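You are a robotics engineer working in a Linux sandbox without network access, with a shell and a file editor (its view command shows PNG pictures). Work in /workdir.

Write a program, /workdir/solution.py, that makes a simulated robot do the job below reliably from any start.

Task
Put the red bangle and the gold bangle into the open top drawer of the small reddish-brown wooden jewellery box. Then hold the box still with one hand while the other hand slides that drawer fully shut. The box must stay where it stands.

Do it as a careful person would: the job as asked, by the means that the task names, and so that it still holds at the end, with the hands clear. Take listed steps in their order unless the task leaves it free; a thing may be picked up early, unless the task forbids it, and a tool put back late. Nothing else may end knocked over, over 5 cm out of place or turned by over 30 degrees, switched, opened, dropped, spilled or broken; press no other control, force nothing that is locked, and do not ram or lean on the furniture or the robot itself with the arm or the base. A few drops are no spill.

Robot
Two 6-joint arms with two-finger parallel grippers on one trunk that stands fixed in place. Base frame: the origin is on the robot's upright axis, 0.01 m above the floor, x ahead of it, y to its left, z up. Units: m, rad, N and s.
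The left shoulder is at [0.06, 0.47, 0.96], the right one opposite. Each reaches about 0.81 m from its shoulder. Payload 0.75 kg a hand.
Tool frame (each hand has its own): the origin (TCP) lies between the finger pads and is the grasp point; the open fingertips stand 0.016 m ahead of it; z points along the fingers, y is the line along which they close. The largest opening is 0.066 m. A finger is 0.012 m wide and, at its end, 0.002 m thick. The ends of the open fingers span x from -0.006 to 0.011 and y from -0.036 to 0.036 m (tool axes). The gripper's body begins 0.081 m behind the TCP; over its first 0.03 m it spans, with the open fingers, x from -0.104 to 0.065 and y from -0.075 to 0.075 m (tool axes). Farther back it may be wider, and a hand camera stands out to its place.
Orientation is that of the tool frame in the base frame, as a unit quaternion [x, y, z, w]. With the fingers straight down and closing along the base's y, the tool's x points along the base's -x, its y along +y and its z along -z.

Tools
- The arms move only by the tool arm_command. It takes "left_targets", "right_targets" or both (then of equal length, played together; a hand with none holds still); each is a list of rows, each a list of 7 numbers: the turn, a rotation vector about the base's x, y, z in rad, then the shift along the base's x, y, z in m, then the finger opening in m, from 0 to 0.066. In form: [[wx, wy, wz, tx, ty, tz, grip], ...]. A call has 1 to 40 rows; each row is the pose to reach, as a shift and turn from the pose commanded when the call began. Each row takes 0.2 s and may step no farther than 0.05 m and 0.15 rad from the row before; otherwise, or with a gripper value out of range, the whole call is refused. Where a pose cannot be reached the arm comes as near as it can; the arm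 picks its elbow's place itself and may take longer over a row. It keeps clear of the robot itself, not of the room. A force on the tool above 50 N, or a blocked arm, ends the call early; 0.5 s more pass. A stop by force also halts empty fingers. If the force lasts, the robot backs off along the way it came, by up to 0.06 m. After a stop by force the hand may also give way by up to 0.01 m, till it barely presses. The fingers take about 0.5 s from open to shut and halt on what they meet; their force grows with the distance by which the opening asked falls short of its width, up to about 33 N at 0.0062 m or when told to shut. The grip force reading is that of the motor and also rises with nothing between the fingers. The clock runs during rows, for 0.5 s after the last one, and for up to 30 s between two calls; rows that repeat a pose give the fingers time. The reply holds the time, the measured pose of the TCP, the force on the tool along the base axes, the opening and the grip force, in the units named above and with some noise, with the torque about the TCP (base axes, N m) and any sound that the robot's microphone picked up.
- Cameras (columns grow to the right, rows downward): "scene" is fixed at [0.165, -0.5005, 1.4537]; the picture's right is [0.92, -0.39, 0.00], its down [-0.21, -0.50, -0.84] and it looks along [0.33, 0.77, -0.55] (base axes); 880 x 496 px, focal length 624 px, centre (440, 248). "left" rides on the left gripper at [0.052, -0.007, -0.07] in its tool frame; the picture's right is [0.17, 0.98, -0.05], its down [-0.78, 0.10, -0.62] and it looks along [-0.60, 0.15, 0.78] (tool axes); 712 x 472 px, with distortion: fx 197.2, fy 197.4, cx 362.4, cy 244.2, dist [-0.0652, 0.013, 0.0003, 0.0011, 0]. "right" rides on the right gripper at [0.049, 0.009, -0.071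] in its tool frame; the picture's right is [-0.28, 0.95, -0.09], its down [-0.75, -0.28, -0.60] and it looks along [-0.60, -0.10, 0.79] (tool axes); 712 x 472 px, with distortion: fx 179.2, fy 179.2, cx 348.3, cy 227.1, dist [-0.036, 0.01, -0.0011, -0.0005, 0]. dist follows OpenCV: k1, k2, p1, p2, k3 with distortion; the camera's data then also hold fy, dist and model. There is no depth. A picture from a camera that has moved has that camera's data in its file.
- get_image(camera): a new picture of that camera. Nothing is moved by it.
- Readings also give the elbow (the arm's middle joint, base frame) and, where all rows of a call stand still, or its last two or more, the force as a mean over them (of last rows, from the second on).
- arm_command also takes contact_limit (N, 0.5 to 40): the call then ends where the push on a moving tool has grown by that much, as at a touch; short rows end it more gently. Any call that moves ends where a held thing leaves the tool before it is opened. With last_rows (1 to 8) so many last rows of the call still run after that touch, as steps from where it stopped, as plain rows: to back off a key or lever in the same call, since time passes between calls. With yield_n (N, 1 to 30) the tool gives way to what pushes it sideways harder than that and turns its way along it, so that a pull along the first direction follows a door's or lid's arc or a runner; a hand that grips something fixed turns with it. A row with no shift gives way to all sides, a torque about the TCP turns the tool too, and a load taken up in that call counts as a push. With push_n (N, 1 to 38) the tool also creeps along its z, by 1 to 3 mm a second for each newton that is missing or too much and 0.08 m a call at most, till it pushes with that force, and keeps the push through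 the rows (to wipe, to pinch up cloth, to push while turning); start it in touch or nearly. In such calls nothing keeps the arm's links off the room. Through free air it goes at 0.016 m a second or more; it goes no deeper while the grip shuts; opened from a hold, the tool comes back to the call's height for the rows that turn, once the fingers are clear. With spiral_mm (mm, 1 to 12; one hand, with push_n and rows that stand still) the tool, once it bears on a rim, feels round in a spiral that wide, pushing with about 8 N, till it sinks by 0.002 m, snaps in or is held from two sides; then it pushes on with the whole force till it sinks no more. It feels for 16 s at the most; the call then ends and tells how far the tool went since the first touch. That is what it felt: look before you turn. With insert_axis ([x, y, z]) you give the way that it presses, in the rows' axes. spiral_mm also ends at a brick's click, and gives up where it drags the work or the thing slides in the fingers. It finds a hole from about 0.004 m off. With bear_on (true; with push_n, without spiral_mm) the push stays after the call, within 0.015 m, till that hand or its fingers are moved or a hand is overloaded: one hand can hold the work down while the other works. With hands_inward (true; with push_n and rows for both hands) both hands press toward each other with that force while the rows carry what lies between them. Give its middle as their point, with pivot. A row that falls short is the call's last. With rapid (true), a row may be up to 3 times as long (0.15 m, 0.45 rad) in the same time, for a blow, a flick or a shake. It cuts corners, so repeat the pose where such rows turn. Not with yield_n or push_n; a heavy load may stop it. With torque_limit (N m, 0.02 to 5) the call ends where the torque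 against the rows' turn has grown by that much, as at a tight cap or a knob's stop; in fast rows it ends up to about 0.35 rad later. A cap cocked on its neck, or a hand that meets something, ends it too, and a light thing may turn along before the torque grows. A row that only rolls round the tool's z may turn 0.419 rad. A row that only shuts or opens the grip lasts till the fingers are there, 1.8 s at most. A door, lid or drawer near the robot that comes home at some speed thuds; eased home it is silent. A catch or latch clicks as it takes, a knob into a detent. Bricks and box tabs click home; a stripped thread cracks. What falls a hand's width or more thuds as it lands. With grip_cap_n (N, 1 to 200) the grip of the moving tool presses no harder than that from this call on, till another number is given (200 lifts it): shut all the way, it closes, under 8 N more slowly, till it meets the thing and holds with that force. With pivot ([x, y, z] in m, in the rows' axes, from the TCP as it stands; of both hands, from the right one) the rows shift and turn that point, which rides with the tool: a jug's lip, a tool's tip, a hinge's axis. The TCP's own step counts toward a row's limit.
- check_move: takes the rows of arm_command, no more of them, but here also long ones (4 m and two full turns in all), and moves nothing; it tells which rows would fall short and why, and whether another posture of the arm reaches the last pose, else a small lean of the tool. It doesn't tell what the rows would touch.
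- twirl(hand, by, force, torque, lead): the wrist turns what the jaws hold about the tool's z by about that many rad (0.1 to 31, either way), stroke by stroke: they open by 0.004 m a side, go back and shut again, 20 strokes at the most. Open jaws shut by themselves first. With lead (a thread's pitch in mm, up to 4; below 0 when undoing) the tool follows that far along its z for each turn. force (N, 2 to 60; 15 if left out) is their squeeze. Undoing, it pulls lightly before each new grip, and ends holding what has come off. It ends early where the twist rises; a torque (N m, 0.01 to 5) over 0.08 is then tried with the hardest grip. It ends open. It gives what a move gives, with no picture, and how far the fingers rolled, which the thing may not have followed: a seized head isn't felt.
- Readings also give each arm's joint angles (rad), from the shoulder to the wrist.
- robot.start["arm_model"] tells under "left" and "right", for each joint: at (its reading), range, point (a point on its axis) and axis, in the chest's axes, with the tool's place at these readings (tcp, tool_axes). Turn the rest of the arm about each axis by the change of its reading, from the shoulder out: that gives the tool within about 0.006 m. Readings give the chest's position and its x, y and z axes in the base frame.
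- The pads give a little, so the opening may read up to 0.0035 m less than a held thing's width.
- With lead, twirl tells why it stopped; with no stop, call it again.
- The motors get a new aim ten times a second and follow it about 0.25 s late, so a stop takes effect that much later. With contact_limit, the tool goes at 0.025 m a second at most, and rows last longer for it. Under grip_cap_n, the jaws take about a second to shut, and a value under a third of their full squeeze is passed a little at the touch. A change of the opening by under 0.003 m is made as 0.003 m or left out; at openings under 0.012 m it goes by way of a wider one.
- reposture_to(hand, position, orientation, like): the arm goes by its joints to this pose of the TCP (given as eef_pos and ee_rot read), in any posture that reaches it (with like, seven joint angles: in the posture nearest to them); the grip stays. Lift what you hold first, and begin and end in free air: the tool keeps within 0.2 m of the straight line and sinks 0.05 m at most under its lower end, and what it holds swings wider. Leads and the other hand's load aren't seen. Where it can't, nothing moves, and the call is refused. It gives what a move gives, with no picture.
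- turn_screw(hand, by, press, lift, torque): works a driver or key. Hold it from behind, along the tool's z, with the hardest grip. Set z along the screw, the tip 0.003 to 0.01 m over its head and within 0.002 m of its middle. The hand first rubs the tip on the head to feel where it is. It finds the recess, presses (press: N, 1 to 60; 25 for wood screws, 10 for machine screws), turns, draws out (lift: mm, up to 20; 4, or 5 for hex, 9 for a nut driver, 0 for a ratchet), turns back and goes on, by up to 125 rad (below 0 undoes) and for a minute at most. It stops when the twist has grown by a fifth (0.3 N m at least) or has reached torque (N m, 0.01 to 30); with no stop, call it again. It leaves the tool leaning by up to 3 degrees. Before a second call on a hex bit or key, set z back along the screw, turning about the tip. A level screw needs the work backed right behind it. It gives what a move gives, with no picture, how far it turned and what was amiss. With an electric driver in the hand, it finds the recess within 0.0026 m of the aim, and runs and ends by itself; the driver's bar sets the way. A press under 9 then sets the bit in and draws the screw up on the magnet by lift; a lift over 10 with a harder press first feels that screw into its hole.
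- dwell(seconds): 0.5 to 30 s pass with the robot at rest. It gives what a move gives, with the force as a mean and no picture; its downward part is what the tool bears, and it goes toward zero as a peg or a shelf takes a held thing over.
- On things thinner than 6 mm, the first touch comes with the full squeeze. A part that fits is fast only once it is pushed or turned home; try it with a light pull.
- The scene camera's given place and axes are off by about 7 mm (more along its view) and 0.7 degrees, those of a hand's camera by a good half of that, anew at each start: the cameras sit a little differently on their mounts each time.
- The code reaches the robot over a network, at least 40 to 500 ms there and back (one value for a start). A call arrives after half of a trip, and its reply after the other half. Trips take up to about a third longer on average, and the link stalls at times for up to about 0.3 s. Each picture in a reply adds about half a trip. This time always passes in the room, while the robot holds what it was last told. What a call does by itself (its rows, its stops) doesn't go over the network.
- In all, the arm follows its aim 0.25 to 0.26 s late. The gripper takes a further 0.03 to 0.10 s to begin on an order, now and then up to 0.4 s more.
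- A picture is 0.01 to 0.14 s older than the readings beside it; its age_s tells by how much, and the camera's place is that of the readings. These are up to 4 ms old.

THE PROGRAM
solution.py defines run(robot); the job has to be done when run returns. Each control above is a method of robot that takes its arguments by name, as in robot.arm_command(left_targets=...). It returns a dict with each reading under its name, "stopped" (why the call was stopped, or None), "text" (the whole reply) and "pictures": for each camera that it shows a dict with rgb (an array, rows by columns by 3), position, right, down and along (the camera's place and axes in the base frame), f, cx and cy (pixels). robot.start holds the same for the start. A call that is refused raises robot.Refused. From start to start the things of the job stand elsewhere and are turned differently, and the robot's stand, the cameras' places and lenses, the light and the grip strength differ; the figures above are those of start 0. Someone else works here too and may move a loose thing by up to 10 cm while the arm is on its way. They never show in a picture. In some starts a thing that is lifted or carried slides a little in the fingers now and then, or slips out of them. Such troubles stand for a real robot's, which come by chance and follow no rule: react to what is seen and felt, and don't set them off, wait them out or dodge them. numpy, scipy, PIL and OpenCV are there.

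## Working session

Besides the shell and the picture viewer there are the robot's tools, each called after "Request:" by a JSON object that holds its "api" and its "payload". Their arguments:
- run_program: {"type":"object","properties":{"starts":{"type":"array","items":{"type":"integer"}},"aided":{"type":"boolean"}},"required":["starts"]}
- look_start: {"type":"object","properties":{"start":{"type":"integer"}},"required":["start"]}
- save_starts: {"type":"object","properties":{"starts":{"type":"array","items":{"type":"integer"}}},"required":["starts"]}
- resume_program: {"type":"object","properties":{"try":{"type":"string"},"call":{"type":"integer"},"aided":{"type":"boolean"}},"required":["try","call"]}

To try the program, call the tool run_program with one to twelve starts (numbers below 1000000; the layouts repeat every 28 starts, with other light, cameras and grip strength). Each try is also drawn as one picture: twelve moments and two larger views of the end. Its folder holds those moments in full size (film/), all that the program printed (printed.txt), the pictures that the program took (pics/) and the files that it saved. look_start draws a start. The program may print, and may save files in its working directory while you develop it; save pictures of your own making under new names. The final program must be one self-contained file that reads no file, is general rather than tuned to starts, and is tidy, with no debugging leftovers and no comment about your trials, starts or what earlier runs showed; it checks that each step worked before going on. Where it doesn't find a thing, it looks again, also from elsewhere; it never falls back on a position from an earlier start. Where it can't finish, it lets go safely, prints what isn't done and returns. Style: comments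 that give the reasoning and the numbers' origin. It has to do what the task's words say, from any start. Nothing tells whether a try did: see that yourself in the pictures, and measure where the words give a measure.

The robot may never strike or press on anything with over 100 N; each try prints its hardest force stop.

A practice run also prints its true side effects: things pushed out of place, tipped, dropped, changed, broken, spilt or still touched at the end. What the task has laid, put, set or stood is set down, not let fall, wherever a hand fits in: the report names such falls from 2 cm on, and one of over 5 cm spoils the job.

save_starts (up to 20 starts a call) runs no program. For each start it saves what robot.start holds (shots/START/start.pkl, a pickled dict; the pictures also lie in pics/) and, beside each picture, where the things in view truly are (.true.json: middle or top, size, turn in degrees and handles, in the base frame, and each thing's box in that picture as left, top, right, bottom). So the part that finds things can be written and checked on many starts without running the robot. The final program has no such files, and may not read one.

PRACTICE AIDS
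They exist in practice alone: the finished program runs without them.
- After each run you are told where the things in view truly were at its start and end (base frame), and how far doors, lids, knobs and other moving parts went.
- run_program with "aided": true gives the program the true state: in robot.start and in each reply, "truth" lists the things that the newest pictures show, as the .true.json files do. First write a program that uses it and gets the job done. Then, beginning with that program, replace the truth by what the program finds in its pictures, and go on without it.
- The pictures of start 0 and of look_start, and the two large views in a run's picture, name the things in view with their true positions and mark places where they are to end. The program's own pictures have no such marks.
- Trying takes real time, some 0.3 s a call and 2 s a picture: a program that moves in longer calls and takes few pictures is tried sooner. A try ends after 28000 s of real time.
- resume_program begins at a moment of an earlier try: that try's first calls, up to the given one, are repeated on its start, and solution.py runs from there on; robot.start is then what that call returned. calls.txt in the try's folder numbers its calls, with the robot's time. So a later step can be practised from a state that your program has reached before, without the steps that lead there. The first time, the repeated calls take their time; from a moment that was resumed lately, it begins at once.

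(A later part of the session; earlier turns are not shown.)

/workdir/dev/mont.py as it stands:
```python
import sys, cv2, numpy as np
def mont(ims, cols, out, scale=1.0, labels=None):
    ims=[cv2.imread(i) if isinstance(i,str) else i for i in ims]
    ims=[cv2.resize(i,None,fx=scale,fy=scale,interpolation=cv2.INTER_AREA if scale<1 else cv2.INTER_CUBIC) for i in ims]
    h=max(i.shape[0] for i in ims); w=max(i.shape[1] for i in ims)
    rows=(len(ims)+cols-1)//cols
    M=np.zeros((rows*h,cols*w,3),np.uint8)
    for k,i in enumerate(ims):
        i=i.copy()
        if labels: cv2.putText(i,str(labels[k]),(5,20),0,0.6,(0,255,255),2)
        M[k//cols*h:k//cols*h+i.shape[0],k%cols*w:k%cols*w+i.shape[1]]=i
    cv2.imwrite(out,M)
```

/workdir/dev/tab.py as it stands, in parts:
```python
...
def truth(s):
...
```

Request:
{"api": "look_start", "payload": {"start": 16}}

```text
time: 0.0
left_eef_pos: [0.3005, 0.4694, 1.1578]
left_ee_rot: [0.0, 1.0, 0.0, -0.003]
left_wrist_force: [-0.8, -0.3, -0.7]
left_torque: [0.0, 0.0, 0.02]
left_opening: 0.0659
left_finger_force: 0.1
left_joint angles: [0.002, -0.337, 0.0, 1.587, 0.0, 1.901, 0.002]
left_elbow: [0.017, 0.47, 1.263]
right_eef_pos: [0.2884, -0.2065, 1.2143]
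right_ee_rot: [0.0, 1.0, -0.004, -0.004]
right_wrist_force: [0.4, 0.8, 1.7]
right_torque: [-0.04, 0.05, -0.01]
right_opening: 0.0659
right_finger_force: 0.1
right_joint angles: [0.857, 0.138, 0.0, 0.85, 0.0, 2.164, 0.855]
right_elbow: [0.1259, -0.3939, 1.2488]
chest position: [-0.0, -0.0, 0.96]
chest axes: [[1.0, -0.0003, 0.0], [0.0003, 1.0, 0.0], [0.0, 0.0, 1.0]]
pictures: runs/003_start16/pics/000_scene.png, runs/003_start16/pics/000_right.png, runs/003_start16/pics/000_left.png
```

```bash
cd /workdir; python dev/tab.py | tail -n 61 | cut -c1-200 | grep -v "^    L"; python -c "
import sys; sys.path.insert(0,'dev')
from mont import *
mont([f'shots/{i}/pics/000_scene.png' for i in range(20,32)],3,'dev/m1.png',0.75,range(20,32))
"; grep -h -o '{"name": "\(television\|finger ring\)[^}]*}' shots/1?/pics/000_scene.true.json | head -20
```

```text
20 [0.592, 0.095, 0.978] [0.222, 0.165, 0.215] -52.0 [0.871, 1.086] open 0.1014 0.11 H [0.001, -0.192] 0.035
    bang [((0.303, 0.193, 0.875), [-0.255, -0.167], 0.075, 0.009), ((0.519, -0.121, 0.875), [0.125, -0.191], 0.075, 0.009)] clock [-0.141, 0.158]
21 [0.551, -0.278, 0.966] [0.221, 0.164, 0.215] -87.0 [0.859, 1.073] open 0.1096 0.11 H [0.002, -0.2] 0.034
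    bang [((0.522, -0.076, 0.863), [-0.203, -0.018], 0.075, 0.009), ((0.393, -0.435, 0.863), [0.149, -0.166], 0.075, 0.009)] clock None
22 [0.643, 0.097, 0.964] [0.222, 0.165, 0.216] -42.0 [0.856, 1.072] open 0.1103 0.11 H [0.001, -0.203] 0.035
    bang [((0.439, 0.085, 0.861), [-0.144, -0.145], 0.076, 0.009), ((0.667, -0.193, 0.861), [0.212, -0.199], 0.076, 0.009)] clock None
23 [0.605, 0.09, 0.975] [0.222, 0.165, 0.216] -46.0 [0.867, 1.083] open 0.1103 0.11 H [0.001, -0.202] 0.035
    bang [((0.369, 0.046, 0.872), [-0.132, -0.2], 0.076, 0.009), ((0.534, -0.103, 0.872), [0.09, -0.185], 0.076, 0.009)] clock [-0.219, 0.142]
24 [0.566, 0.036, 0.939] [0.213, 0.158, 0.207] -17.0 [0.836, 1.043] open 0.1056 0.106 H [0.001, -0.193] 0.034
    bang [((0.309, 0.172, 0.84), [-0.286, 0.055], 0.072, 0.008), ((0.648, -0.204, 0.84), [0.149, -0.206], 0.072, 0.008)] clock [-0.061, 0.233]
25 [0.536, 0.041, 0.941] [0.214, 0.159, 0.207] -36.0 [0.837, 1.045] open 0.106 0.106 H [0.001, -0.193] 0.034
    bang [((0.407, 0.148, 0.841), [-0.167, 0.011], 0.073, 0.008), ((0.7, -0.217, 0.841), [0.284, -0.112], 0.073, 0.008)] clock None
26 [0.555, 0.033, 0.848] [0.192, 0.143, 0.187] -42.0 [0.755, 0.942] open 0.0934 0.095 H [-0.001, -0.173] 0.031
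    bang [((0.414, 0.205, 0.759), [-0.22, 0.033], 0.065, 0.007), ((0.544, -0.154, 0.759), [0.117, -0.146], 0.065, 0.007)] clock [-0.192, 0.156]
27 [0.579, 0.022, 0.953] [0.218, 0.162, 0.212] -66.0 [0.847, 1.059] open 0.1082 0.108 H [0.001, -0.197] 0.034
    bang [((0.426, 0.212, 0.851), [-0.236, -0.062], 0.074, 0.008), ((0.647, -0.201, 0.851), [0.231, -0.029], 0.074, 0.008)] clock None
28 [0.572, 0.179, 0.851] [0.197, 0.146, 0.191] -33.0 [0.756, 0.947] open 0.0977 0.098 H [-0.0, -0.179] 0.031
    bang [((0.465, 0.284, 0.759), [-0.147, 0.03], 0.067, 0.008), ((0.591, -0.025, 0.759), [0.127, -0.161], 0.067, 0.008)] clock None
29 [0.631, 0.14, 0.947] [0.217, 0.161, 0.211] -32.0 [0.842, 1.053] open 0.099 0.108 H [-0.0, -0.189] 0.034
    bang [((0.439, 0.154, 0.846), [-0.17, -0.09], 0.074, 0.008), ((0.696, -0.169, 0.846), [0.219, -0.228], 0.074, 0.008)] clock [-0.18, 0.148]
30 [0.568, 0.065, 0.851] [0.194, 0.144, 0.189] -32.0 [0.757, 0.945] open 0.0964 0.096 H [-0.002, -0.177] 0.03
    bang [((0.423, 0.039, 0.76), [-0.109, -0.099], 0.066, 0.008), ((0.618, -0.145, 0.76), [0.154, -0.152], 0.066, 0.008)] clock None
31 [0.588, 0.044, 0.845] [0.195, 0.145, 0.189] -45.0 [0.75, 0.939] open 0.0945 0.097 H [-0.001, -0.174] 0.03
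    bang [((0.365, 0.13, 0.754), [-0.218, -0.097], 0.066, 0.008), ((0.529, -0.086, 0.754), [0.05, -0.134], 0.066, 0.008)] clock [-0.166, 0.122]
32 [0.626, 0.025, 0.935] [0.214, 0.159, 0.208] -86.0 [0.831, 1.039] open 0.1039 0.106 H [-0.001, -0.192] 0.034
    bang [((0.553, 0.245, 0.835), [-0.225, -0.057], 0.073, 0.008), ((0.513, -0.188, 0.835), [0.205, -0.128], 0.073, 0.008)] clock None
33 [0.617, -0.003, 0.928] [0.211, 0.157, 0.205] -43.0 [0.825, 1.03] open 0.1046 0.105 H [-0.002, -0.192] 0.033
    bang [((0.325, 0.112, 0.829), [-0.292, -0.115], 0.072, 0.008), ((0.606, -0.238, 0.829), [0.152, -0.179], 0.072, 0.008)] clock None
34 [0.533, -0.038, 0.871] [0.201, 0.149, 0.195] -38.0 [0.774, 0.969] open 0.0974 0.1 H [-0.0, -0.18] 0.032
    bang [((0.285, 0.143, 0.778), [-0.307, -0.01], 0.068, 0.008), ((0.629, -0.207, 0.778), [0.18, -0.074], 0.068, 0.008)] clock None
35 [0.544, 0.037, 0.838] [0.193, 0.143, 0.187] 1.0 [0.745, 0.932] open 0.0916 0.096 H [0.0, -0.171] 0.03
    bang [((0.354, 0.121, 0.748), [-0.189, 0.087], 0.066, 0.007), ((0.592, -0.198, 0.748), [0.044, -0.236], 0.066, 0.007)] clock [-0.004, 0.15]
36 [0.62, 0.083, 0.871] [0.2, 0.148, 0.194] -46.0 [0.774, 0.967] open 0.0969 0.099 H [0.0, -0.18] 0.031
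    bang [((0.369, 0.156, 0.777), [-0.227, -0.13], 0.068, 0.008), ((0.667, -0.157, 0.777), [0.205, -0.133], 0.068, 0.008)] clock None
37 [0.583, 0.093, 0.871] [0.2, 0.148, 0.194] -41.0 [0.774, 0.968] open 0.0971 0.099 H [0.001, -0.179] 0.031
    bang [((0.33, 0.165, 0.778), [-0.238, -0.112], 0.068, 0.008), ((0.596, -0.126, 0.778), [0.153, -0.157], 0.068, 0.008)] clock [-0.175, 0.154]
38 [0.53, -0.002, 0.869] [0.198, 0.147, 0.192] -43.0 [0.773, 0.965] open 0.0983 0.098 H [0.001, -0.18] 0.031
    bang [((0.351, 0.156, 0.777), [-0.239, -0.007], 0.067, 0.008), ((0.622, -0.2, 0.777), [0.202, -0.082], 0.067, 0.008)] clock None
39 [0.466, -0.301, 0.864] [0.196, 0.146, 0.191] -83.0 [0.769, 0.959] open 0.0973 0.097 H [0.0, -0.178] 0.03
    bang [((0.391, -0.092, 0.773), [-0.217, -0.049], 0.067, 0.008), ((0.446, -0.532, 0.773), [0.227, -0.048], 0.067, 0.008)] clock None
{'jewelry chest third drawer', 'jewelry chest', 'jewelry chest bottom drawer', 'television', 'jewelry chest second drawer', 'bangles', 'jewelry chest top drawer', 'alarm clock', 'finger ring', 'jewels
{"name": "finger ring", "centre": [0.392, -0.07, 0.923], "size": [0.026, 0.022, 0.006], "yaw": -42.0, "tilt": 0, "foot_top_z": [0.92, 0.926], "box": [418, 241, 429, 252]}
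{"name": "finger ring", "centre": [0.427, -0.101, 0.923], "size": [0.026, 0.022, 0.006], "yaw": -44.0, "tilt": 0, "foot_top_z": [0.92, 0.926], "box": [410, 261, 421, 273]}
{"name": "finger ring", "centre": [0.466, -0.129, 0.923], "size": [0.026, 0.022, 0.006], "yaw": -40.0, "tilt": 0, "foot_top_z": [0.92, 0.926], "box": [403, 284, 415, 296]}
{"name": "finger ring", "centre": [0.336, -0.356, 0.918], "size": [0.026, 0.022, 0.006], "yaw": -80.0, "tilt": 0, "foot_top_z": [0.915, 0.921], "box": [475, 295, 490, 309]}
{"name": "finger ring", "centre": [0.325, -0.309, 0.918], "size": [0.026, 0.022, 0.006], "yaw": -84.0, "tilt": 0, "foot_top_z": [0.915, 0.921], "box": [452, 275, 467, 288]}
{"name": "finger ring", "centre": [0.319, -0.263, 0.918], "size": [0.026, 0.022, 0.006], "yaw": -83.0, "tilt": 0, "foot_top_z": [0.915, 0.921], "box": [434, 255, 447, 267]}
{"name": "finger ring", "centre": [0.469, -0.096, 1.019], "size": [0.029, 0.024, 0.006], "yaw": -40.0, "tilt": 0, "foot_top_z": [1.016, 1.022], "box": [427, 277, 440, 290]}
{"name": "finger ring", "centre": [0.426, -0.065, 1.019], "size": [0.029, 0.024, 0.006], "yaw": -44.0, "tilt": 0, "foot_top_z": [1.016, 1.022], "box": [439, 254, 451, 266]}
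{"name": "finger ring", "centre": [0.464, -0.025, 0.919], "size": [0.026, 0.022, 0.006], "yaw": -48.0, "tilt": 0, "foot_top_z": [0.917, 0.922], "box": [458, 282, 469, 291]}
{"name": "finger ring", "centre": [0.496, -0.06, 0.919], "size": [0.026, 0.022, 0.006], "yaw": -50.0, "tilt": 0, "foot_top_z": [0.917, 0.922], "box": [478, 295, 490, 305]}
{"name": "finger ring", "centre": [0.532, -0.092, 0.919], "size": [0.026, 0.022, 0.006], "yaw": -46.0, "tilt": 0, "foot_top_z": [0.917, 0.922], "box": [501, 307, 514, 317]}
{"name": "finger ring", "centre": [0.464, -0.12, 0.994], "size": [0.028, 0.024, 0.006], "yaw": -95.0, "tilt": 0, "foot_top_z": [0.991, 0.998], "box": [420, 270, 437, 288]}
{"name": "finger ring", "centre": [0.465, -0.067, 0.994], "size": [0.028, 0.024, 0.006], "yaw": -99.0, "tilt": 0, "foot_top_z": [0.991, 0.998], "box": [428, 237, 444, 254]}
{"name": "finger ring", "centre": [0.471, -0.017, 0.994], "size": [0.028, 0.024, 0.006], "yaw": -98.0, "tilt": 0, "foot_top_z": [0.991, 0.998], "box": [438, 206, 454, 223]}
{"name": "finger ring", "centre": [0.433, 0.1, 1.028], "size": [0.029, 0.025, 0.006], "yaw": -123.0, "tilt": 0, "foot_top_z": [1.025, 1.032], "box": [492, 232, 507, 242]}
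{"name": "finger ring", "centre": [0.406, 0.055, 1.028], "size": [0.029, 0.025, 0.006], "yaw": -124.0, "tilt": 0, "foot_top_z": [1.025, 1.032], "box": [465, 235, 480, 245]}
{"name": "finger ring", "centre": [0.469, -0.152, 1.004], "size": [0.028, 0.024, 0.006], "yaw": -97.0, "tilt": 0, "foot_top_z": [1.001, 1.007], "box": [478, 258, 490, 268]}
{"name": "television", "centre": [0.641, -0.702, 1.091], "size": [0.759, 0.198, 0.499], "yaw": -95.0, "tilt": 0, "foot_top_z": [0.841, 1.34], "box": [597, 122, 880, 487]}
{"name": "finger ring", "centre": [0.472, -0.1, 1.004], "size": [0.028, 0.024, 0.006], "yaw": -101.0, "tilt": 0, "foot_top_z": [1.001, 1.007], "box": [458, 243, 469, 253]}
{"name": "finger ring", "centre": [0.39, -0.33, 0.89], "size": [0.025, 0.021, 0.006], "yaw": -90.0, "tilt": 0, "foot_top_z": [0.887, 0.893], "box": [634, 340, 651, 351]}
```

View /workdir/dev/m1.png

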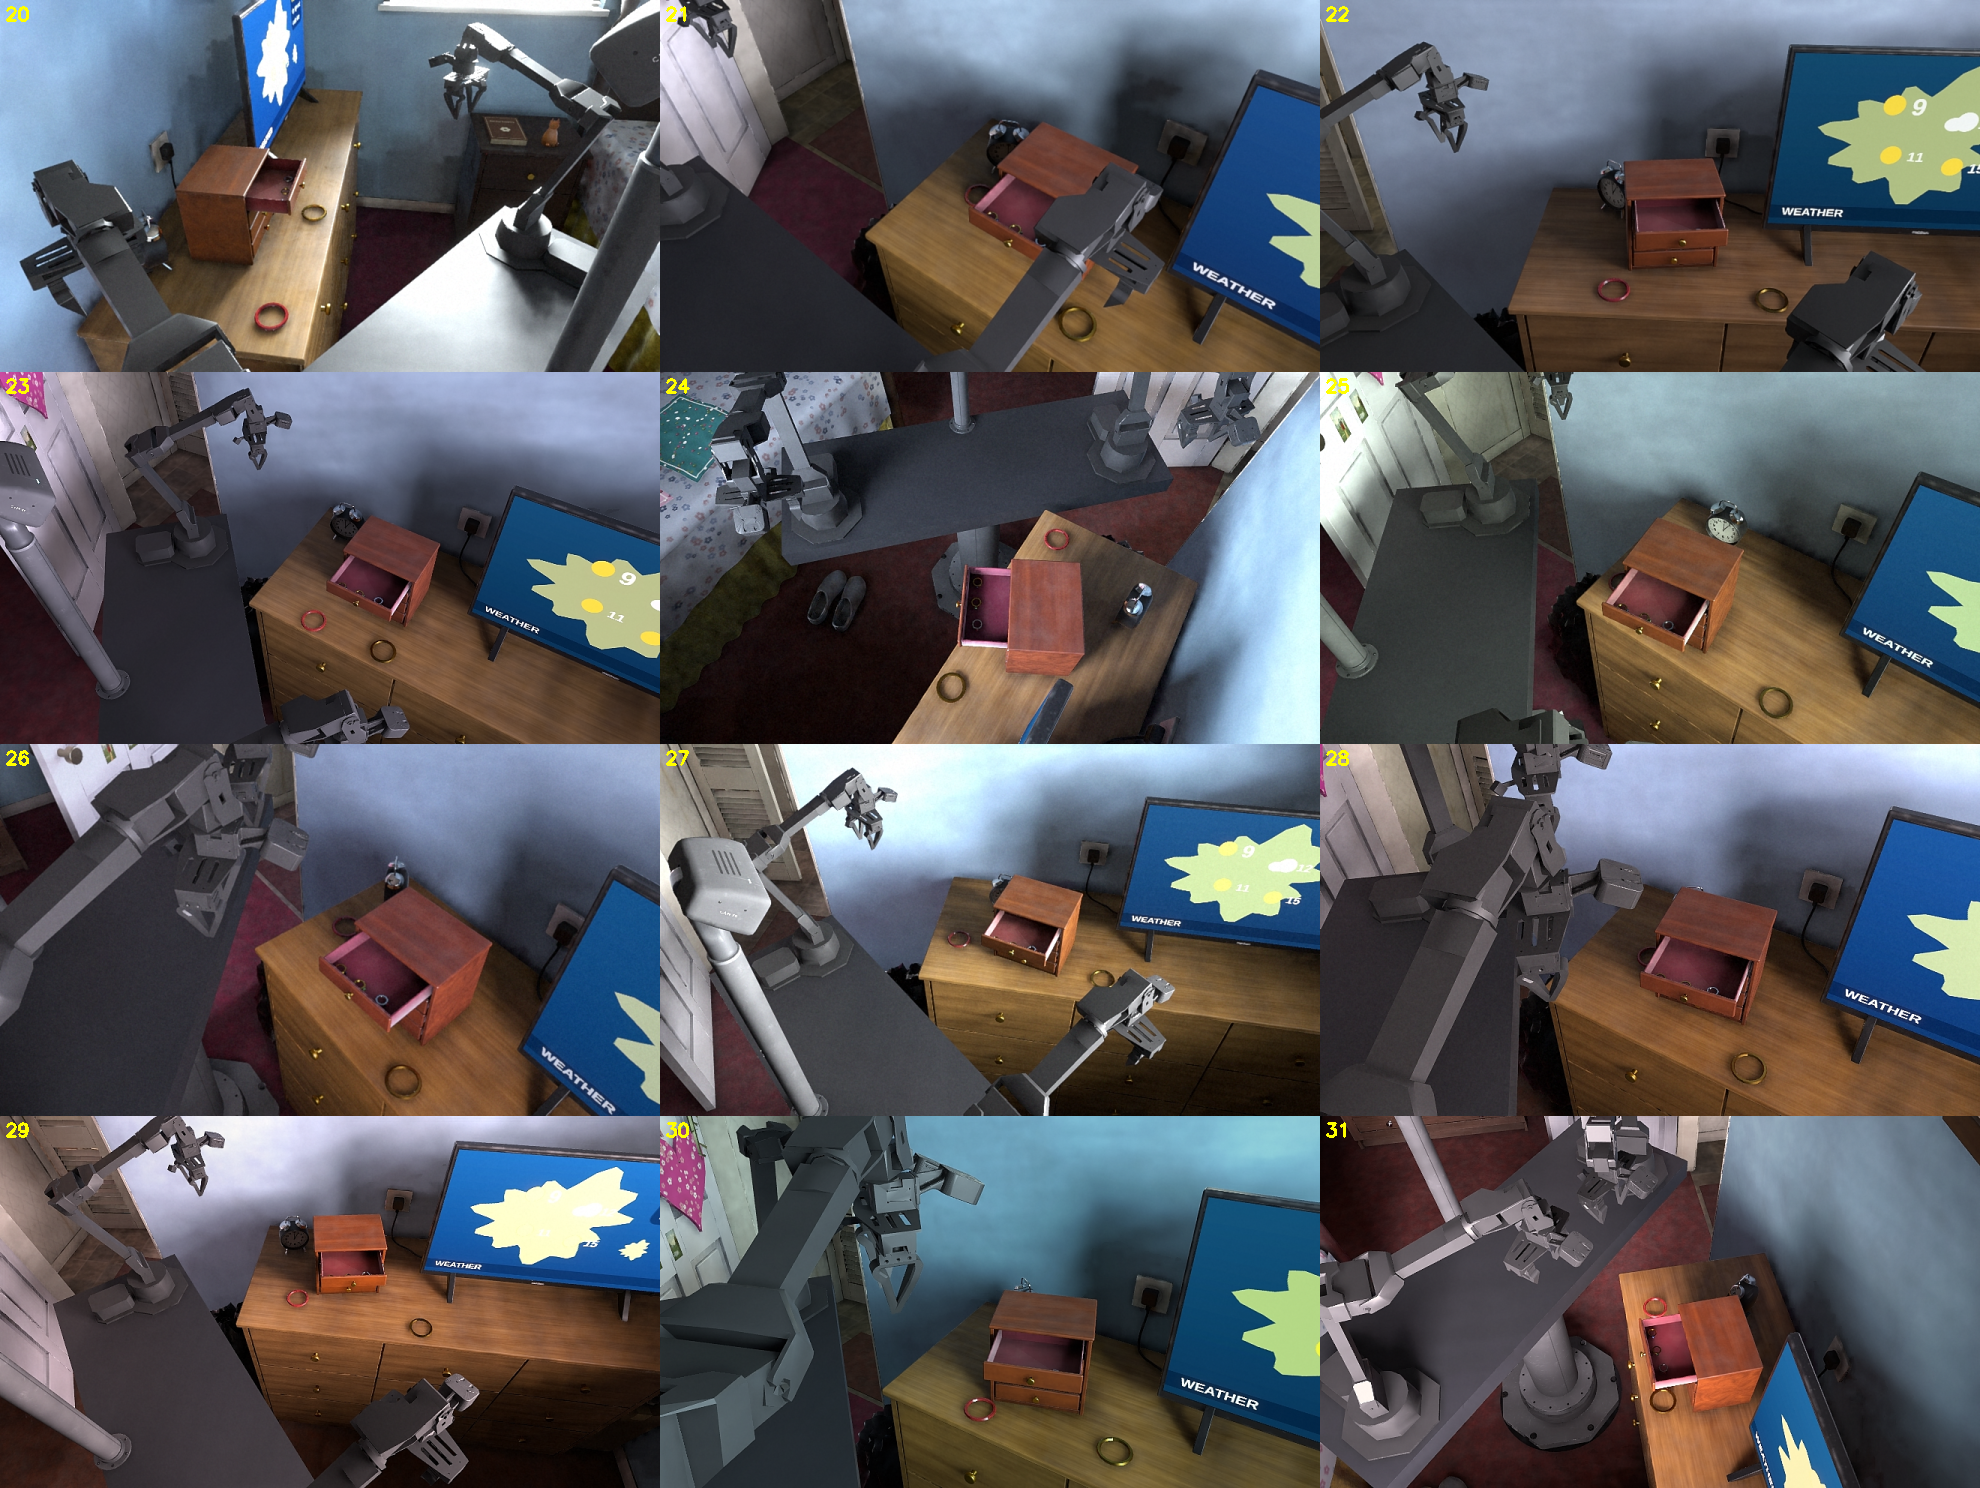

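View /workdir/runs/003_start16/pics/000_scene.png

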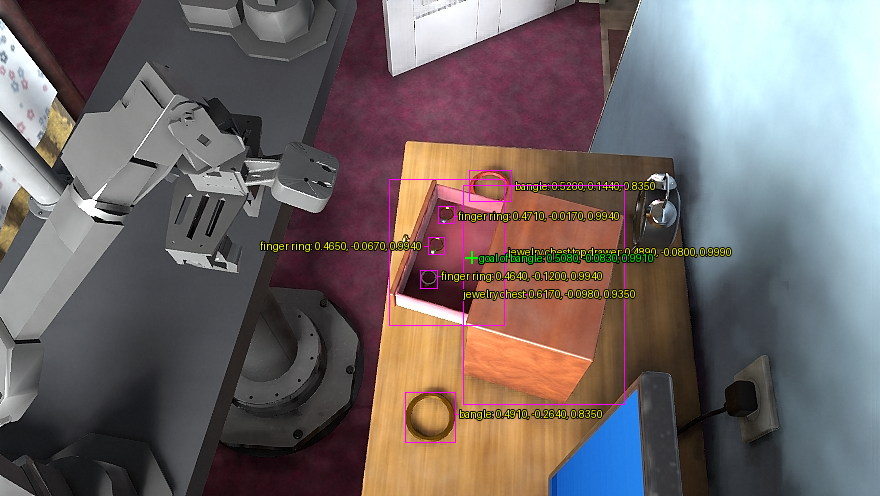

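```bash
cd /workdir; mkdir -p parts; cat > dev/reach.py <<'E'
import sys; sys.path.insert(0,'dev')
from tab import *
def mintilt(sh,p,L=0.216,R=0.595):
    d=np.hypot(*(p-sh)[:2]); h=p[2]-sh[2]
    for t in range(0,100):
        a=np.radians(t)
        if np.hypot(d-L*np.sin(a),h+L*np.cos(a))<R: return t
    return 999
for s in range(28):
    T=truth(s); b=T['jewelry chest']; c=np.array(b['centre']); y=np.radians(b['yaw']); k=b['size'][0]/0.197
    R=np.array([[np.cos(y),-np.sin(y),0],[np.sin(y),np.cos(y),0],[0,0,1]]); c[2]=b['foot_top_z'][0]
    W=lambda p:c+R@(np.array(p)*k)
    SL=np.array([.06,.47,.96]);SR=np.array([.06,-.47,.96])
    az=lambda sh,p:int(np.degrees(np.arctan2(*(R.T@(p-sh))[1::-1])))
    pl=W([-.04,-.11,.146]);pr=W([.04,-.11,.146]); up=np.array([0,0,.05])
    bs=sorted(T['bangles'],key=lambda q:-q[1])
    print(s,b['yaw'],'k%.2f'%k,'zres %.3f'%(c[2]+.01-3.93*b['size'][0]),'L place',mintilt(SL,pl),mintilt(SL,pl+up),'az',az(SL,pl),'| R place',mintilt(SR,pr),mintilt(SR,pr+up),'az',az(SR,pr),'| red L,R',[mintilt(S,np.array(bs[0])) for S in (SL,SR)],'gold',[mintilt(S,np.array(bs[1])) for S in (SL,SR)],'| top L',mintilt(SL,W([-.05,-.02,.191])),'R',mintilt(SR,W([.05,-.02,.191])),'front L,R',[mintilt(S,W([0,-.07,.16])) for S in (SL,SR)], T['jewels drawer4']['size'] if 'jewels drawer4' in T else '')
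E
python dev/reach.py; python - <<'E'
import sys; sys.path.insert(0,'/workdir/dev')
from mont import *
import pickle
def crop(s,c,x0,y0,x1,y1): 
    return cv2.imread(f'/workdir/shots/{s}/pics/000_{c}.png')[y0:y1,x0:x1]
mont([crop(14,'scene',190,30,430,300),crop(13,'scene',270,50,510,320),crop(13,'scene',400,200,640,470),crop(20,'scene',210,170,450,440)],2,'/workdir/dev/m1.png',2.6)
E
```

```text
0 -33.0 k1.00 zres -0.008 L place 0 0 az -7 | R place 40 43 az 80 | red L,R [0, 999] gold [38, 27] | top L 0 R 999 front L,R [6, 52] [0.157, 0.12]
1 -32.0 k1.10 zres -0.001 L place 22 28 az -9 | R place 49 55 az 73 | red L,R [0, 40] gold [999, 32] | top L 24 R 999 front L,R [33, 61] [0.173, 0.132]
2 -32.0 k0.98 zres 0.005 L place 16 20 az -16 | R place 18 22 az 73 | red L,R [0, 9] gold [999, 14] | top L 12 R 45 front L,R [24, 26] [0.155, 0.118]
3 -45.0 k0.99 zres -0.006 L place 16 20 az -3 | R place 15 18 az 85 | red L,R [0, 22] gold [39, 3] | top L 17 R 41 front L,R [27, 25] [0.155, 0.118]
4 -86.0 k1.09 zres -0.000 L place 16 22 az 43 | R place 23 29 az 130 | red L,R [0, 999] gold [74, 0] | top L 37 R 46 front L,R [33, 40] [0.17, 0.13]
5 -43.0 k1.07 zres 0.006 L place 37 42 az -6 | R place 19 24 az 77 | red L,R [0, 14] gold [999, 2] | top L 38 R 48 front L,R [50, 29] [0.168, 0.128]
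6 -38.0 k1.02 zres -0.006 L place 30 34 az -18 | R place 0 0 az 74 | red L,R [0, 16] gold [999, 9] | top L 25 R 21 front L,R [38, 2] [0.16, 0.122]
7 1.0 k0.98 zres -0.003 L place 33 36 az -51 | R place 22 25 az 36 | red L,R [0, 18] gold [999, 1] | top L 17 R 42 front L,R [33, 21] [0.154, 0.117]
8 -46.0 k1.02 zres -0.002 L place 16 20 az 2 | R place 28 32 az 87 | red L,R [0, 29] gold [999, 25] | top L 20 R 59 front L,R [28, 40] [0.159, 0.121]
9 -41.0 k1.02 zres -0.002 L place 10 14 az -5 | R place 24 28 az 84 | red L,R [0, 27] gold [999, 12] | top L 11 R 54 front L,R [21, 35] [0.159, 0.121]
10 -43.0 k1.01 zres 0.005 L place 19 23 az -12 | R place 0 2 az 83 | red L,R [0, 27] gold [999, 8] | top L 17 R 24 front L,R [28, 8] [0.158, 0.12]
11 -83.0 k0.99 zres 0.009 L place 73 75 az 14 | R place 0 0 az 104 | red L,R [16, 0] gold [999, 0] | top L 999 R 0 front L,R [999, 0] [0.156, 0.119]
12 -43.0 k1.11 zres 0.007 L place 20 26 az -10 | R place 13 20 az 85 | red L,R [0, 36] gold [999, 23] | top L 21 R 43 front L,R [30, 25] [0.173, 0.132]
13 -38.0 k0.96 zres -0.007 L place 26 29 az -10 | R place 16 19 az 75 | red L,R [0, 13] gold [999, 3] | top L 23 R 42 front L,R [35, 24] [0.151, 0.115]
14 -21.0 k0.96 zres -0.004 L place 21 24 az -20 | R place 45 48 az 61 | red L,R [0, 999] gold [42, 21] | top L 15 R 999 front L,R [28, 52] [0.151, 0.115]
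15 -49.0 k1.01 zres -0.003 L place 22 26 az 1 | R place 16 20 az 87 | red L,R [0, 8] gold [999, 4] | top L 25 R 44 front L,R [34, 27] [0.158, 0.12]
16 -98.0 k1.10 zres -0.008 L place 34 39 az 49 | R place 3 10 az 136 | red L,R [0, 55] gold [999, 0] | top L 58 R 25 front L,R [52, 21] [0.172, 0.131]
17 -123.0 k1.12 zres 0.006 L place 10 17 az 77 | R place 13 20 az 176 | red L,R [0, 999] gold [999, 0] | top L 39 R 21 front L,R [25, 26] [0.175, 0.134]
18 -100.0 k1.09 zres 0.010 L place 42 47 az 49 | R place 0 7 az 135 | red L,R [0, 62] gold [999, 0] | top L 70 R 22 front L,R [62, 17] [0.171, 0.13]
19 -93.0 k0.97 zres 0.003 L place 999 81 az 29 | R place 0 0 az 114 | red L,R [45, 0] gold [999, 0] | top L 999 R 0 front L,R [999, 0] [0.152, 0.116]
20 -52.0 k1.13 zres 0.009 L place 16 23 az 6 | R place 32 38 az 96 | red L,R [0, 34] gold [47, 0] | top L 25 R 65 front L,R [30, 46] [0.176, 0.135]
21 -87.0 k1.12 zres 0.000 L place 80 88 az 24 | R place 0 0 az 107 | red L,R [36, 7] gold [999, 0] | top L 999 R 0 front L,R [999, 0] [0.176, 0.134]
22 -42.0 k1.13 zres -0.006 L place 28 34 az 0 | R place 42 48 az 81 | red L,R [0, 24] gold [999, 22] | top L 33 R 86 front L,R [41, 55] [0.177, 0.135]
23 -46.0 k1.13 zres 0.005 L place 22 28 az 0 | R place 34 40 az 88 | red L,R [0, 6] gold [45, 5] | top L 28 R 68 front L,R [35, 47] [0.177, 0.135]
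24 -17.0 k1.08 zres 0.009 L place 37 42 az -34 | R place 25 31 az 53 | red L,R [0, 27] gold [999, 16] | top L 28 R 52 front L,R [42, 29] [0.169, 0.129]
25 -36.0 k1.09 zres 0.006 L place 21 27 az -17 | R place 13 19 az 77 | red L,R [0, 33] gold [999, 27] | top L 19 R 42 front L,R [30, 23] [0.17, 0.13]
26 -42.0 k0.97 zres 0.010 L place 15 18 az -9 | R place 8 12 az 83 | red L,R [0, 53] gold [999, 0] | top L 13 R 34 front L,R [24, 18] [0.153, 0.117]
27 -66.0 k1.11 zres 0.000 L place 18 24 az 16 | R place 14 20 az 109 | red L,R [0, 57] gold [999, 16] | top L 30 R 42 front L,R [33, 29] [0.174, 0.132]
```

View /workdir/dev/m1.png

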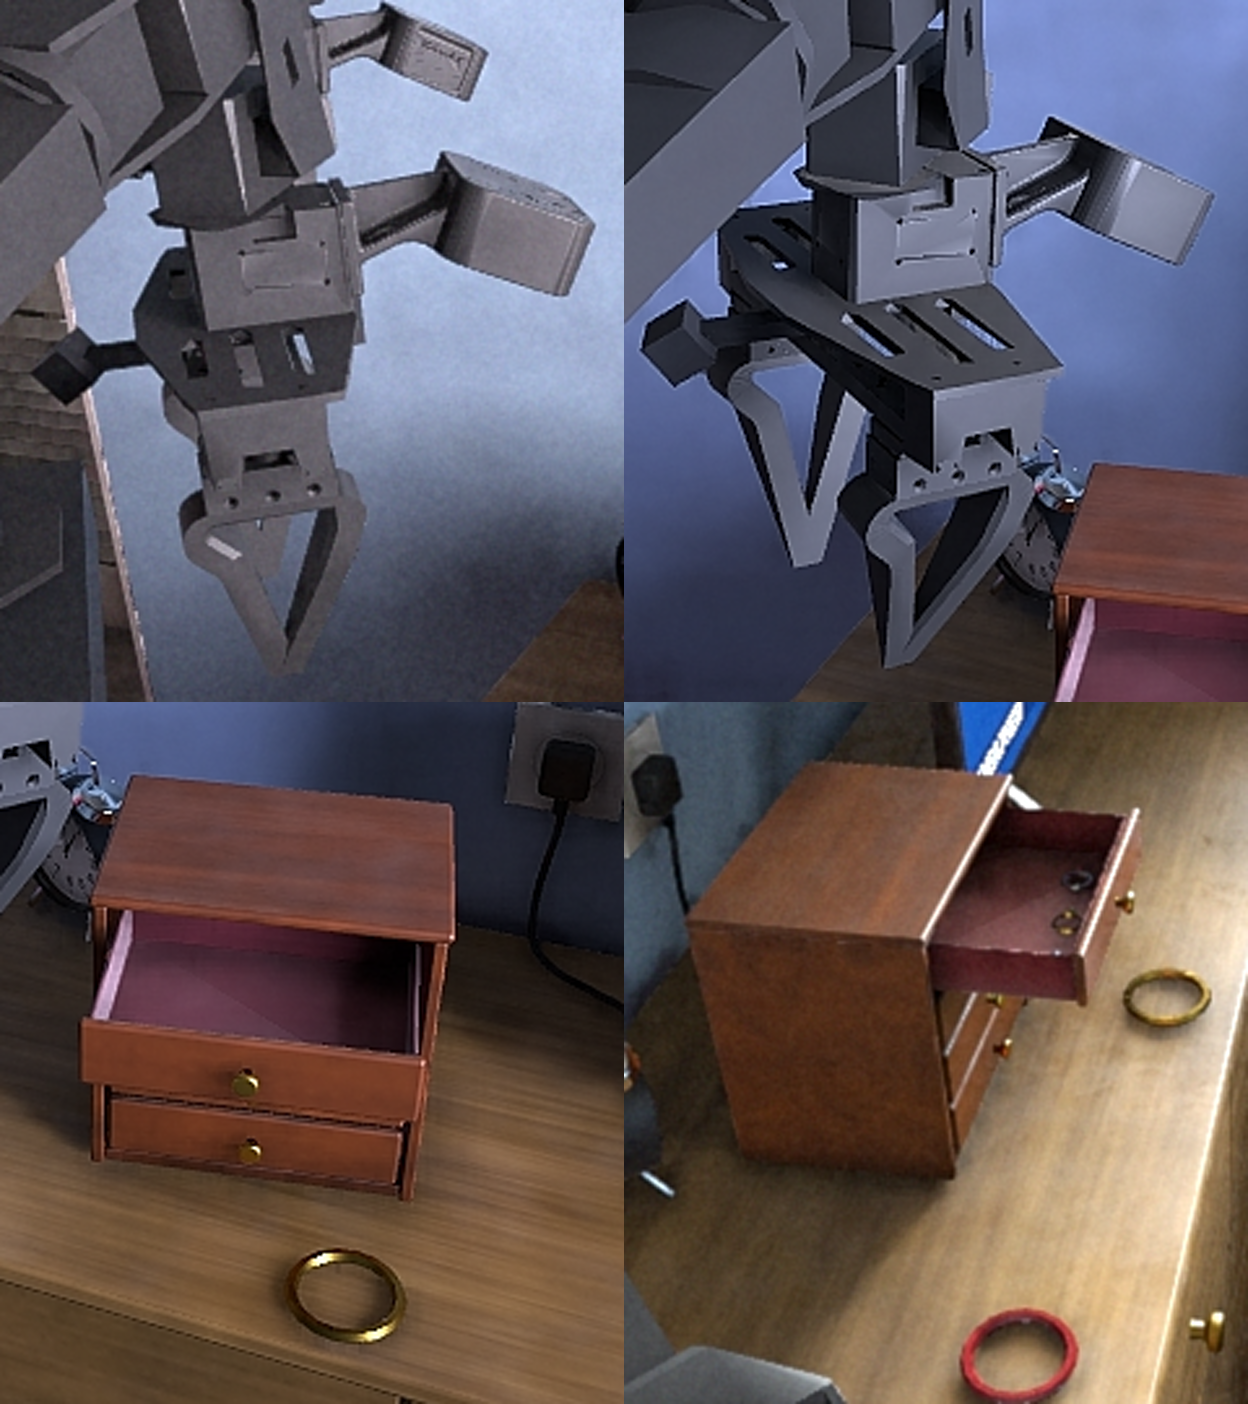

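```bash
cd /workdir; cat > dev/lib0.py <<'E'
import numpy as np, cv2, pickle, time
from scipy.spatial.transform import Rotation as Rot
def rv(v): return Rot.from_rotvec(v).as_matrix()
def rz(a): return rv([0,0,a])
def ry(a): return rv([0,a,0])
def rx(a): return rv([a,0,0])
def logm(R): return Rot.from_matrix(R).as_rotvec()
SH={'left':np.array([.06,.47,.96]),'right':np.array([.06,-.47,.96])}
class B:
    def __init__(s,robot):
        s.r=robot; s.last=robot.start; s.grip={'left':.066,'right':.066}; s.log=[('start',robot.start)]
    def pose(s,h): return np.array(s.last[h+'_eef_pos']),Rot.from_quat(s.last[h+'_ee_rot']).as_matrix()
    def call(s,h,rows,tag='',**k):
        s.last=s.r.arm_command(**{h+'_targets':[[float(x) for x in r] for r in rows]},**k); s.log.append((tag,s.last)); return s.last
    def move(s,h,p,R,g=None,step=.03,tag='',hold=0,**k):
        p0,R0=s.pose(h); d=np.array(p)-p0; w=logm(R@R0.T)
        if g is not None: s.grip[h]=g
        n=int(max(1,np.ceil(np.linalg.norm(d)/step),np.ceil(np.linalg.norm(w)/.12)))
        rows=[list(w*i/n)+list(d*i/n)+[s.grip[h]] for i in range(1,n+1)]
        r=s.call(h,rows+[rows[-1]]*hold,tag,**k)
        p1,R1=s.pose(h)
        print(tag,h,'t %.1f'%r['time'],'err mm',np.round((p1-p)*1e3,1),'deg',np.round(np.degrees(logm(R1@R.T)),1),'F',r[h+'_wrist_force'],'open',r[h+'_opening'],r[h+'_finger_force'],'stop',r['stopped'],list(r.get('pictures',{})))
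        return r
    def pic(s,c,tag=''):
        r=s.r.get_image(camera=c); s.log.append((tag,r)); return r
    def save(s): pickle.dump(s.log,open('log.pkl','wb'))
def tool(az,tilt,roll=0): return rz(az)@ry(np.pi-tilt)@rz(roll)
def boxframe(truth):
    b=[t for t in truth if t['name']=='jewelry chest'][0]
    c=np.array(b['centre']); c[2]=b['foot_top_z'][0]; R=rz(np.radians(b['yaw'])); k=b['size'][0]/.197
    return (lambda p:c+R@(np.array(p)*k)),np.radians(b['yaw']),k
def azim(h,p): d=p-SH[h]; return np.arctan2(d[1],d[0])
E
cat dev/lib0.py > solution.py; cat >> solution.py <<'E'
def run(robot):
    b=B(robot); tr=robot.start['truth']
    print(type(tr), str(tr)[:300])
    if isinstance(tr,dict): tr=tr['things']
    W,yaw,k=boxframe(tr)
    for h in ('left','right'):
        r=b.move(h,SH[h]+[.24,0,.2],tool(0,0),tag='home')
    print(r['text']); print([k for k in r])
    r=b.pic('scene'); print(r['text'], [k for k in r])
    for h,sx in (('left',-1),('right',1)):
        for loc,tilt,roll in (([.1*sx,-.16,.28],.6,0),([.03*sx,-.12,.25],.6,0),([.03*sx,-.12,.25],.6,1.2),([.03*sx,-.12,.25],.6,-1.2),([.03*sx,-.12,.21],.5,0),([.03*sx,-.12,.25],.5,0),([.2*sx,-.2,.25],.5,0),([.2*sx,-.2,.12],.5,0),([.2*sx,-.2,.25],.5,0)):
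            p=W(loc); R=tool(azim(h,p),tilt,roll)
            b.move(h,p,R,tag='go'); b.move(h,p,R,tag='fix'); 
            b.pic(h)
        p0,R0=b.pose(h)
        print(robot.check_move(**{h+'_targets':[[0,0,0,.6,0,0,.066]]}))
        b.move(h,SH[h]+[.24,0,.2],tool(0,0),tag='home')
        for g in (.04,.02,0.008,0):
            b.move(h,SH[h]+[.24,0,.2],tool(0,0),g=g,tag='grip',hold=3); b.pic(h)
    b.save()
E
```

```text
(no output)
```

Request:
{"api": "run_program", "payload": {"starts": [10], "aided": true}}

```text
start 10: the program ran to its end; ended at 102 s after 77 calls; force stops 0; side effects: none; picture: runs/004_start10/film.png
truly, at the start (base frame, m): bangle middle [0.351, 0.156, 0.777], turned -33.0 degrees; jewels drawer4 top [0.461, -0.076, 0.92], turned -43.0 degrees; bangle middle [0.622, -0.2, 0.777], turned -7.0 degrees; jewelry chest middle [0.53, -0.002, 0.869], turned -43.0 degrees; jewelry chest top drawer middle [0.449, -0.089, 0.927], slid to 0.0983 (shut 0.0, open 0.098); finger ring middle [0.392, -0.07, 0.923], turned -42.0 degrees; finger ring middle [0.427, -0.101, 0.923], turned -44.0 degrees; finger ring middle [0.466, -0.129, 0.923], turned -40.0 degrees
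truly, at the end (base frame, m): bangle middle [0.351, 0.156, 0.777], turned -33.0 degrees; jewels drawer4 top [0.461, -0.076, 0.92], turned -43.0 degrees; bangle middle [0.622, -0.2, 0.777], turned -7.0 degrees; jewelry chest middle [0.53, -0.002, 0.869], turned -43.0 degrees; jewelry chest top drawer middle [0.449, -0.089, 0.927], slid to 0.0983 (shut 0.0, open 0.098); finger ring middle [0.466, -0.129, 0.923], turned -40.0 degrees
truly, parts that move: jewelry chest top drawer slides from 0 (shut) to 98 (open) mm: 98.3 at the start, 98.3 to 98.3 on the way, 98.3 at the end; jewelry chest third drawer slides from 0 (shut) to 98 (open) mm: 0 at the start, 0 to 0 on the way, 0 at the end; jewelry chest second drawer slides from 0 (shut) to 98 (open) mm: 0 at the start, 0 to 0 on the way, 0 at the end; jewelry chest bottom drawer slides from 0 (shut) to 98 (open) mm: 0 at the start, 0 to 0 on the way, 0 at the end; bureau top left drawer slides from 0 (shut) to 318 (open) mm: 0 at the start, 0 to 0 on the way, 0 at the end; bureau top centre drawer slides from 0 (shut) to 318 (open) mm: 0 at the start, 0 to 0 on the way, 0 at the end
s the last pose from here)', 'right hand would fall short': 'row 1 (row 1: the arm is stretched; short by 0.454 m and 0.0 rad; no clear posture reaches the last pose from here)', 'truth': [{'name': 'bangle', 'centre': [0.351, 0.156, 0.777], 'size': [0.067, 0.067, 0.008], 'yaw': -33.0, 'tilt': 0, 'foot_top_z': [0.773, 0.781]}, {'name': 'jewels drawer4', 'top': [0.461, -0.076, 0.92], 'size': [0.158, 0.12], 'yaw': -43.0}, {'name': 'bangle', 'centre': [0.622, -0.2, 0.777], 'size': [0.067, 0.067, 0.008], 'yaw': -7.0, 'tilt': 0, 'foot_top_z': [0.773, 0.781]}, {'name': 'jewelry chest', 'centre': [0.53, -0.002, 0.869], 'size': [0.198, 0.147, 0.192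], 'yaw': -43.0, 'tilt': 0, 'foot_top_z': [0.773, 0.965]}, {'name': 'jewelry chest top drawer', 'centre': [0.449, -0.089, 0.927], 'handles': [[0.408, -0.134, 0.934]], 'moves': 'slides', 'axis': [-0.68, -0.74, 0.0], 'now': 0.0983, 'shut_open': [0.0, 0.098]}, {'name': 'finger ring', 'centre': [0.466, -0.129, 0.923], 'size': [0.026, 0.022, 0.006], 'yaw': -40.0, 'tilt': 0, 'foot_top_z': [0.92, 0.926]}, {'name': 'finger ring', 'centre': [0.427, -0.101, 0.923], 'size': [0.026, 0.022, 0.006], 'yaw': -44.0, 'tilt': 0, 'foot_top_z': [0.92, 0.926]}, {'name': 'finger ring', 'centre': [0.392, -0.07, 0.923], 'size': [0.026, 0.022, 0.006], 'yaw': -42.0, 'tilt': 0, 'foot_top_z': [0.92, 0.926]}, {'name': 'jewelry chest third drawer', 'centre': [0.516, -0.017, 0.885], 'handles': [[0.474, -0.062, 0.891]], 'moves': 'slides', 'axis': [-0.68, -0.74, 0.0], 'now': 0.0, 'shut_open': [0.0, 0.098]}, {'name': 'jewelry chest second drawer', 'centre': [0.516, -0.017, 0.842], 'handles': [[0.474, -0.062, 0.849]], 'moves': 'slides', 'axis': [-0.68, -0.74, 0.0], 'now': 0.0, 'shut_open': [0.0, 0.098]}, {'name': 'jewelry chest bottom drawer', 'centre': [0.516, -0.017, 0.799], 'handles': [[0.474, -0.062, 0.806]], 'moves': 'slides', 'axis': [-0.68, -0.74, 0.0], 'now': 0.0, 'shut_open': [0.0, 0.098]}], 'pictures': {}}
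home right t 94.3 err mm [ 3.8 -1.8 14.9] deg [ 0.  -0.6 -0.1] F [3.2, 1.5, -7.6] open 0.066 0.2 stop None []
grip right t 95.8 err mm [-3.3 -2.   4.9] deg [-0.1 -0.5 -0.1] F [12.1, -1.5, 10.5] open 0.04 0.1 stop None []
grip right t 97.8 err mm [-2.4  0.   2.2] deg [-0.1 -0.6 -0.1] F [6.4, -0.8, 9.0] open 0.02 0.0 stop None []
grip right t 99.8 err mm [-1.7  0.3  1.9] deg [ 0.  -0.7 -0.1] F [2.5, 0.0, 8.1] open 0.008 0.2 stop None []
grip right t 101.8 err mm [-0.1  0.5  0.2] deg [ 0.1 -0.2  0.3] F [-2.9, -0.3, -0.4] open 0.0 25.8 stop None []
```

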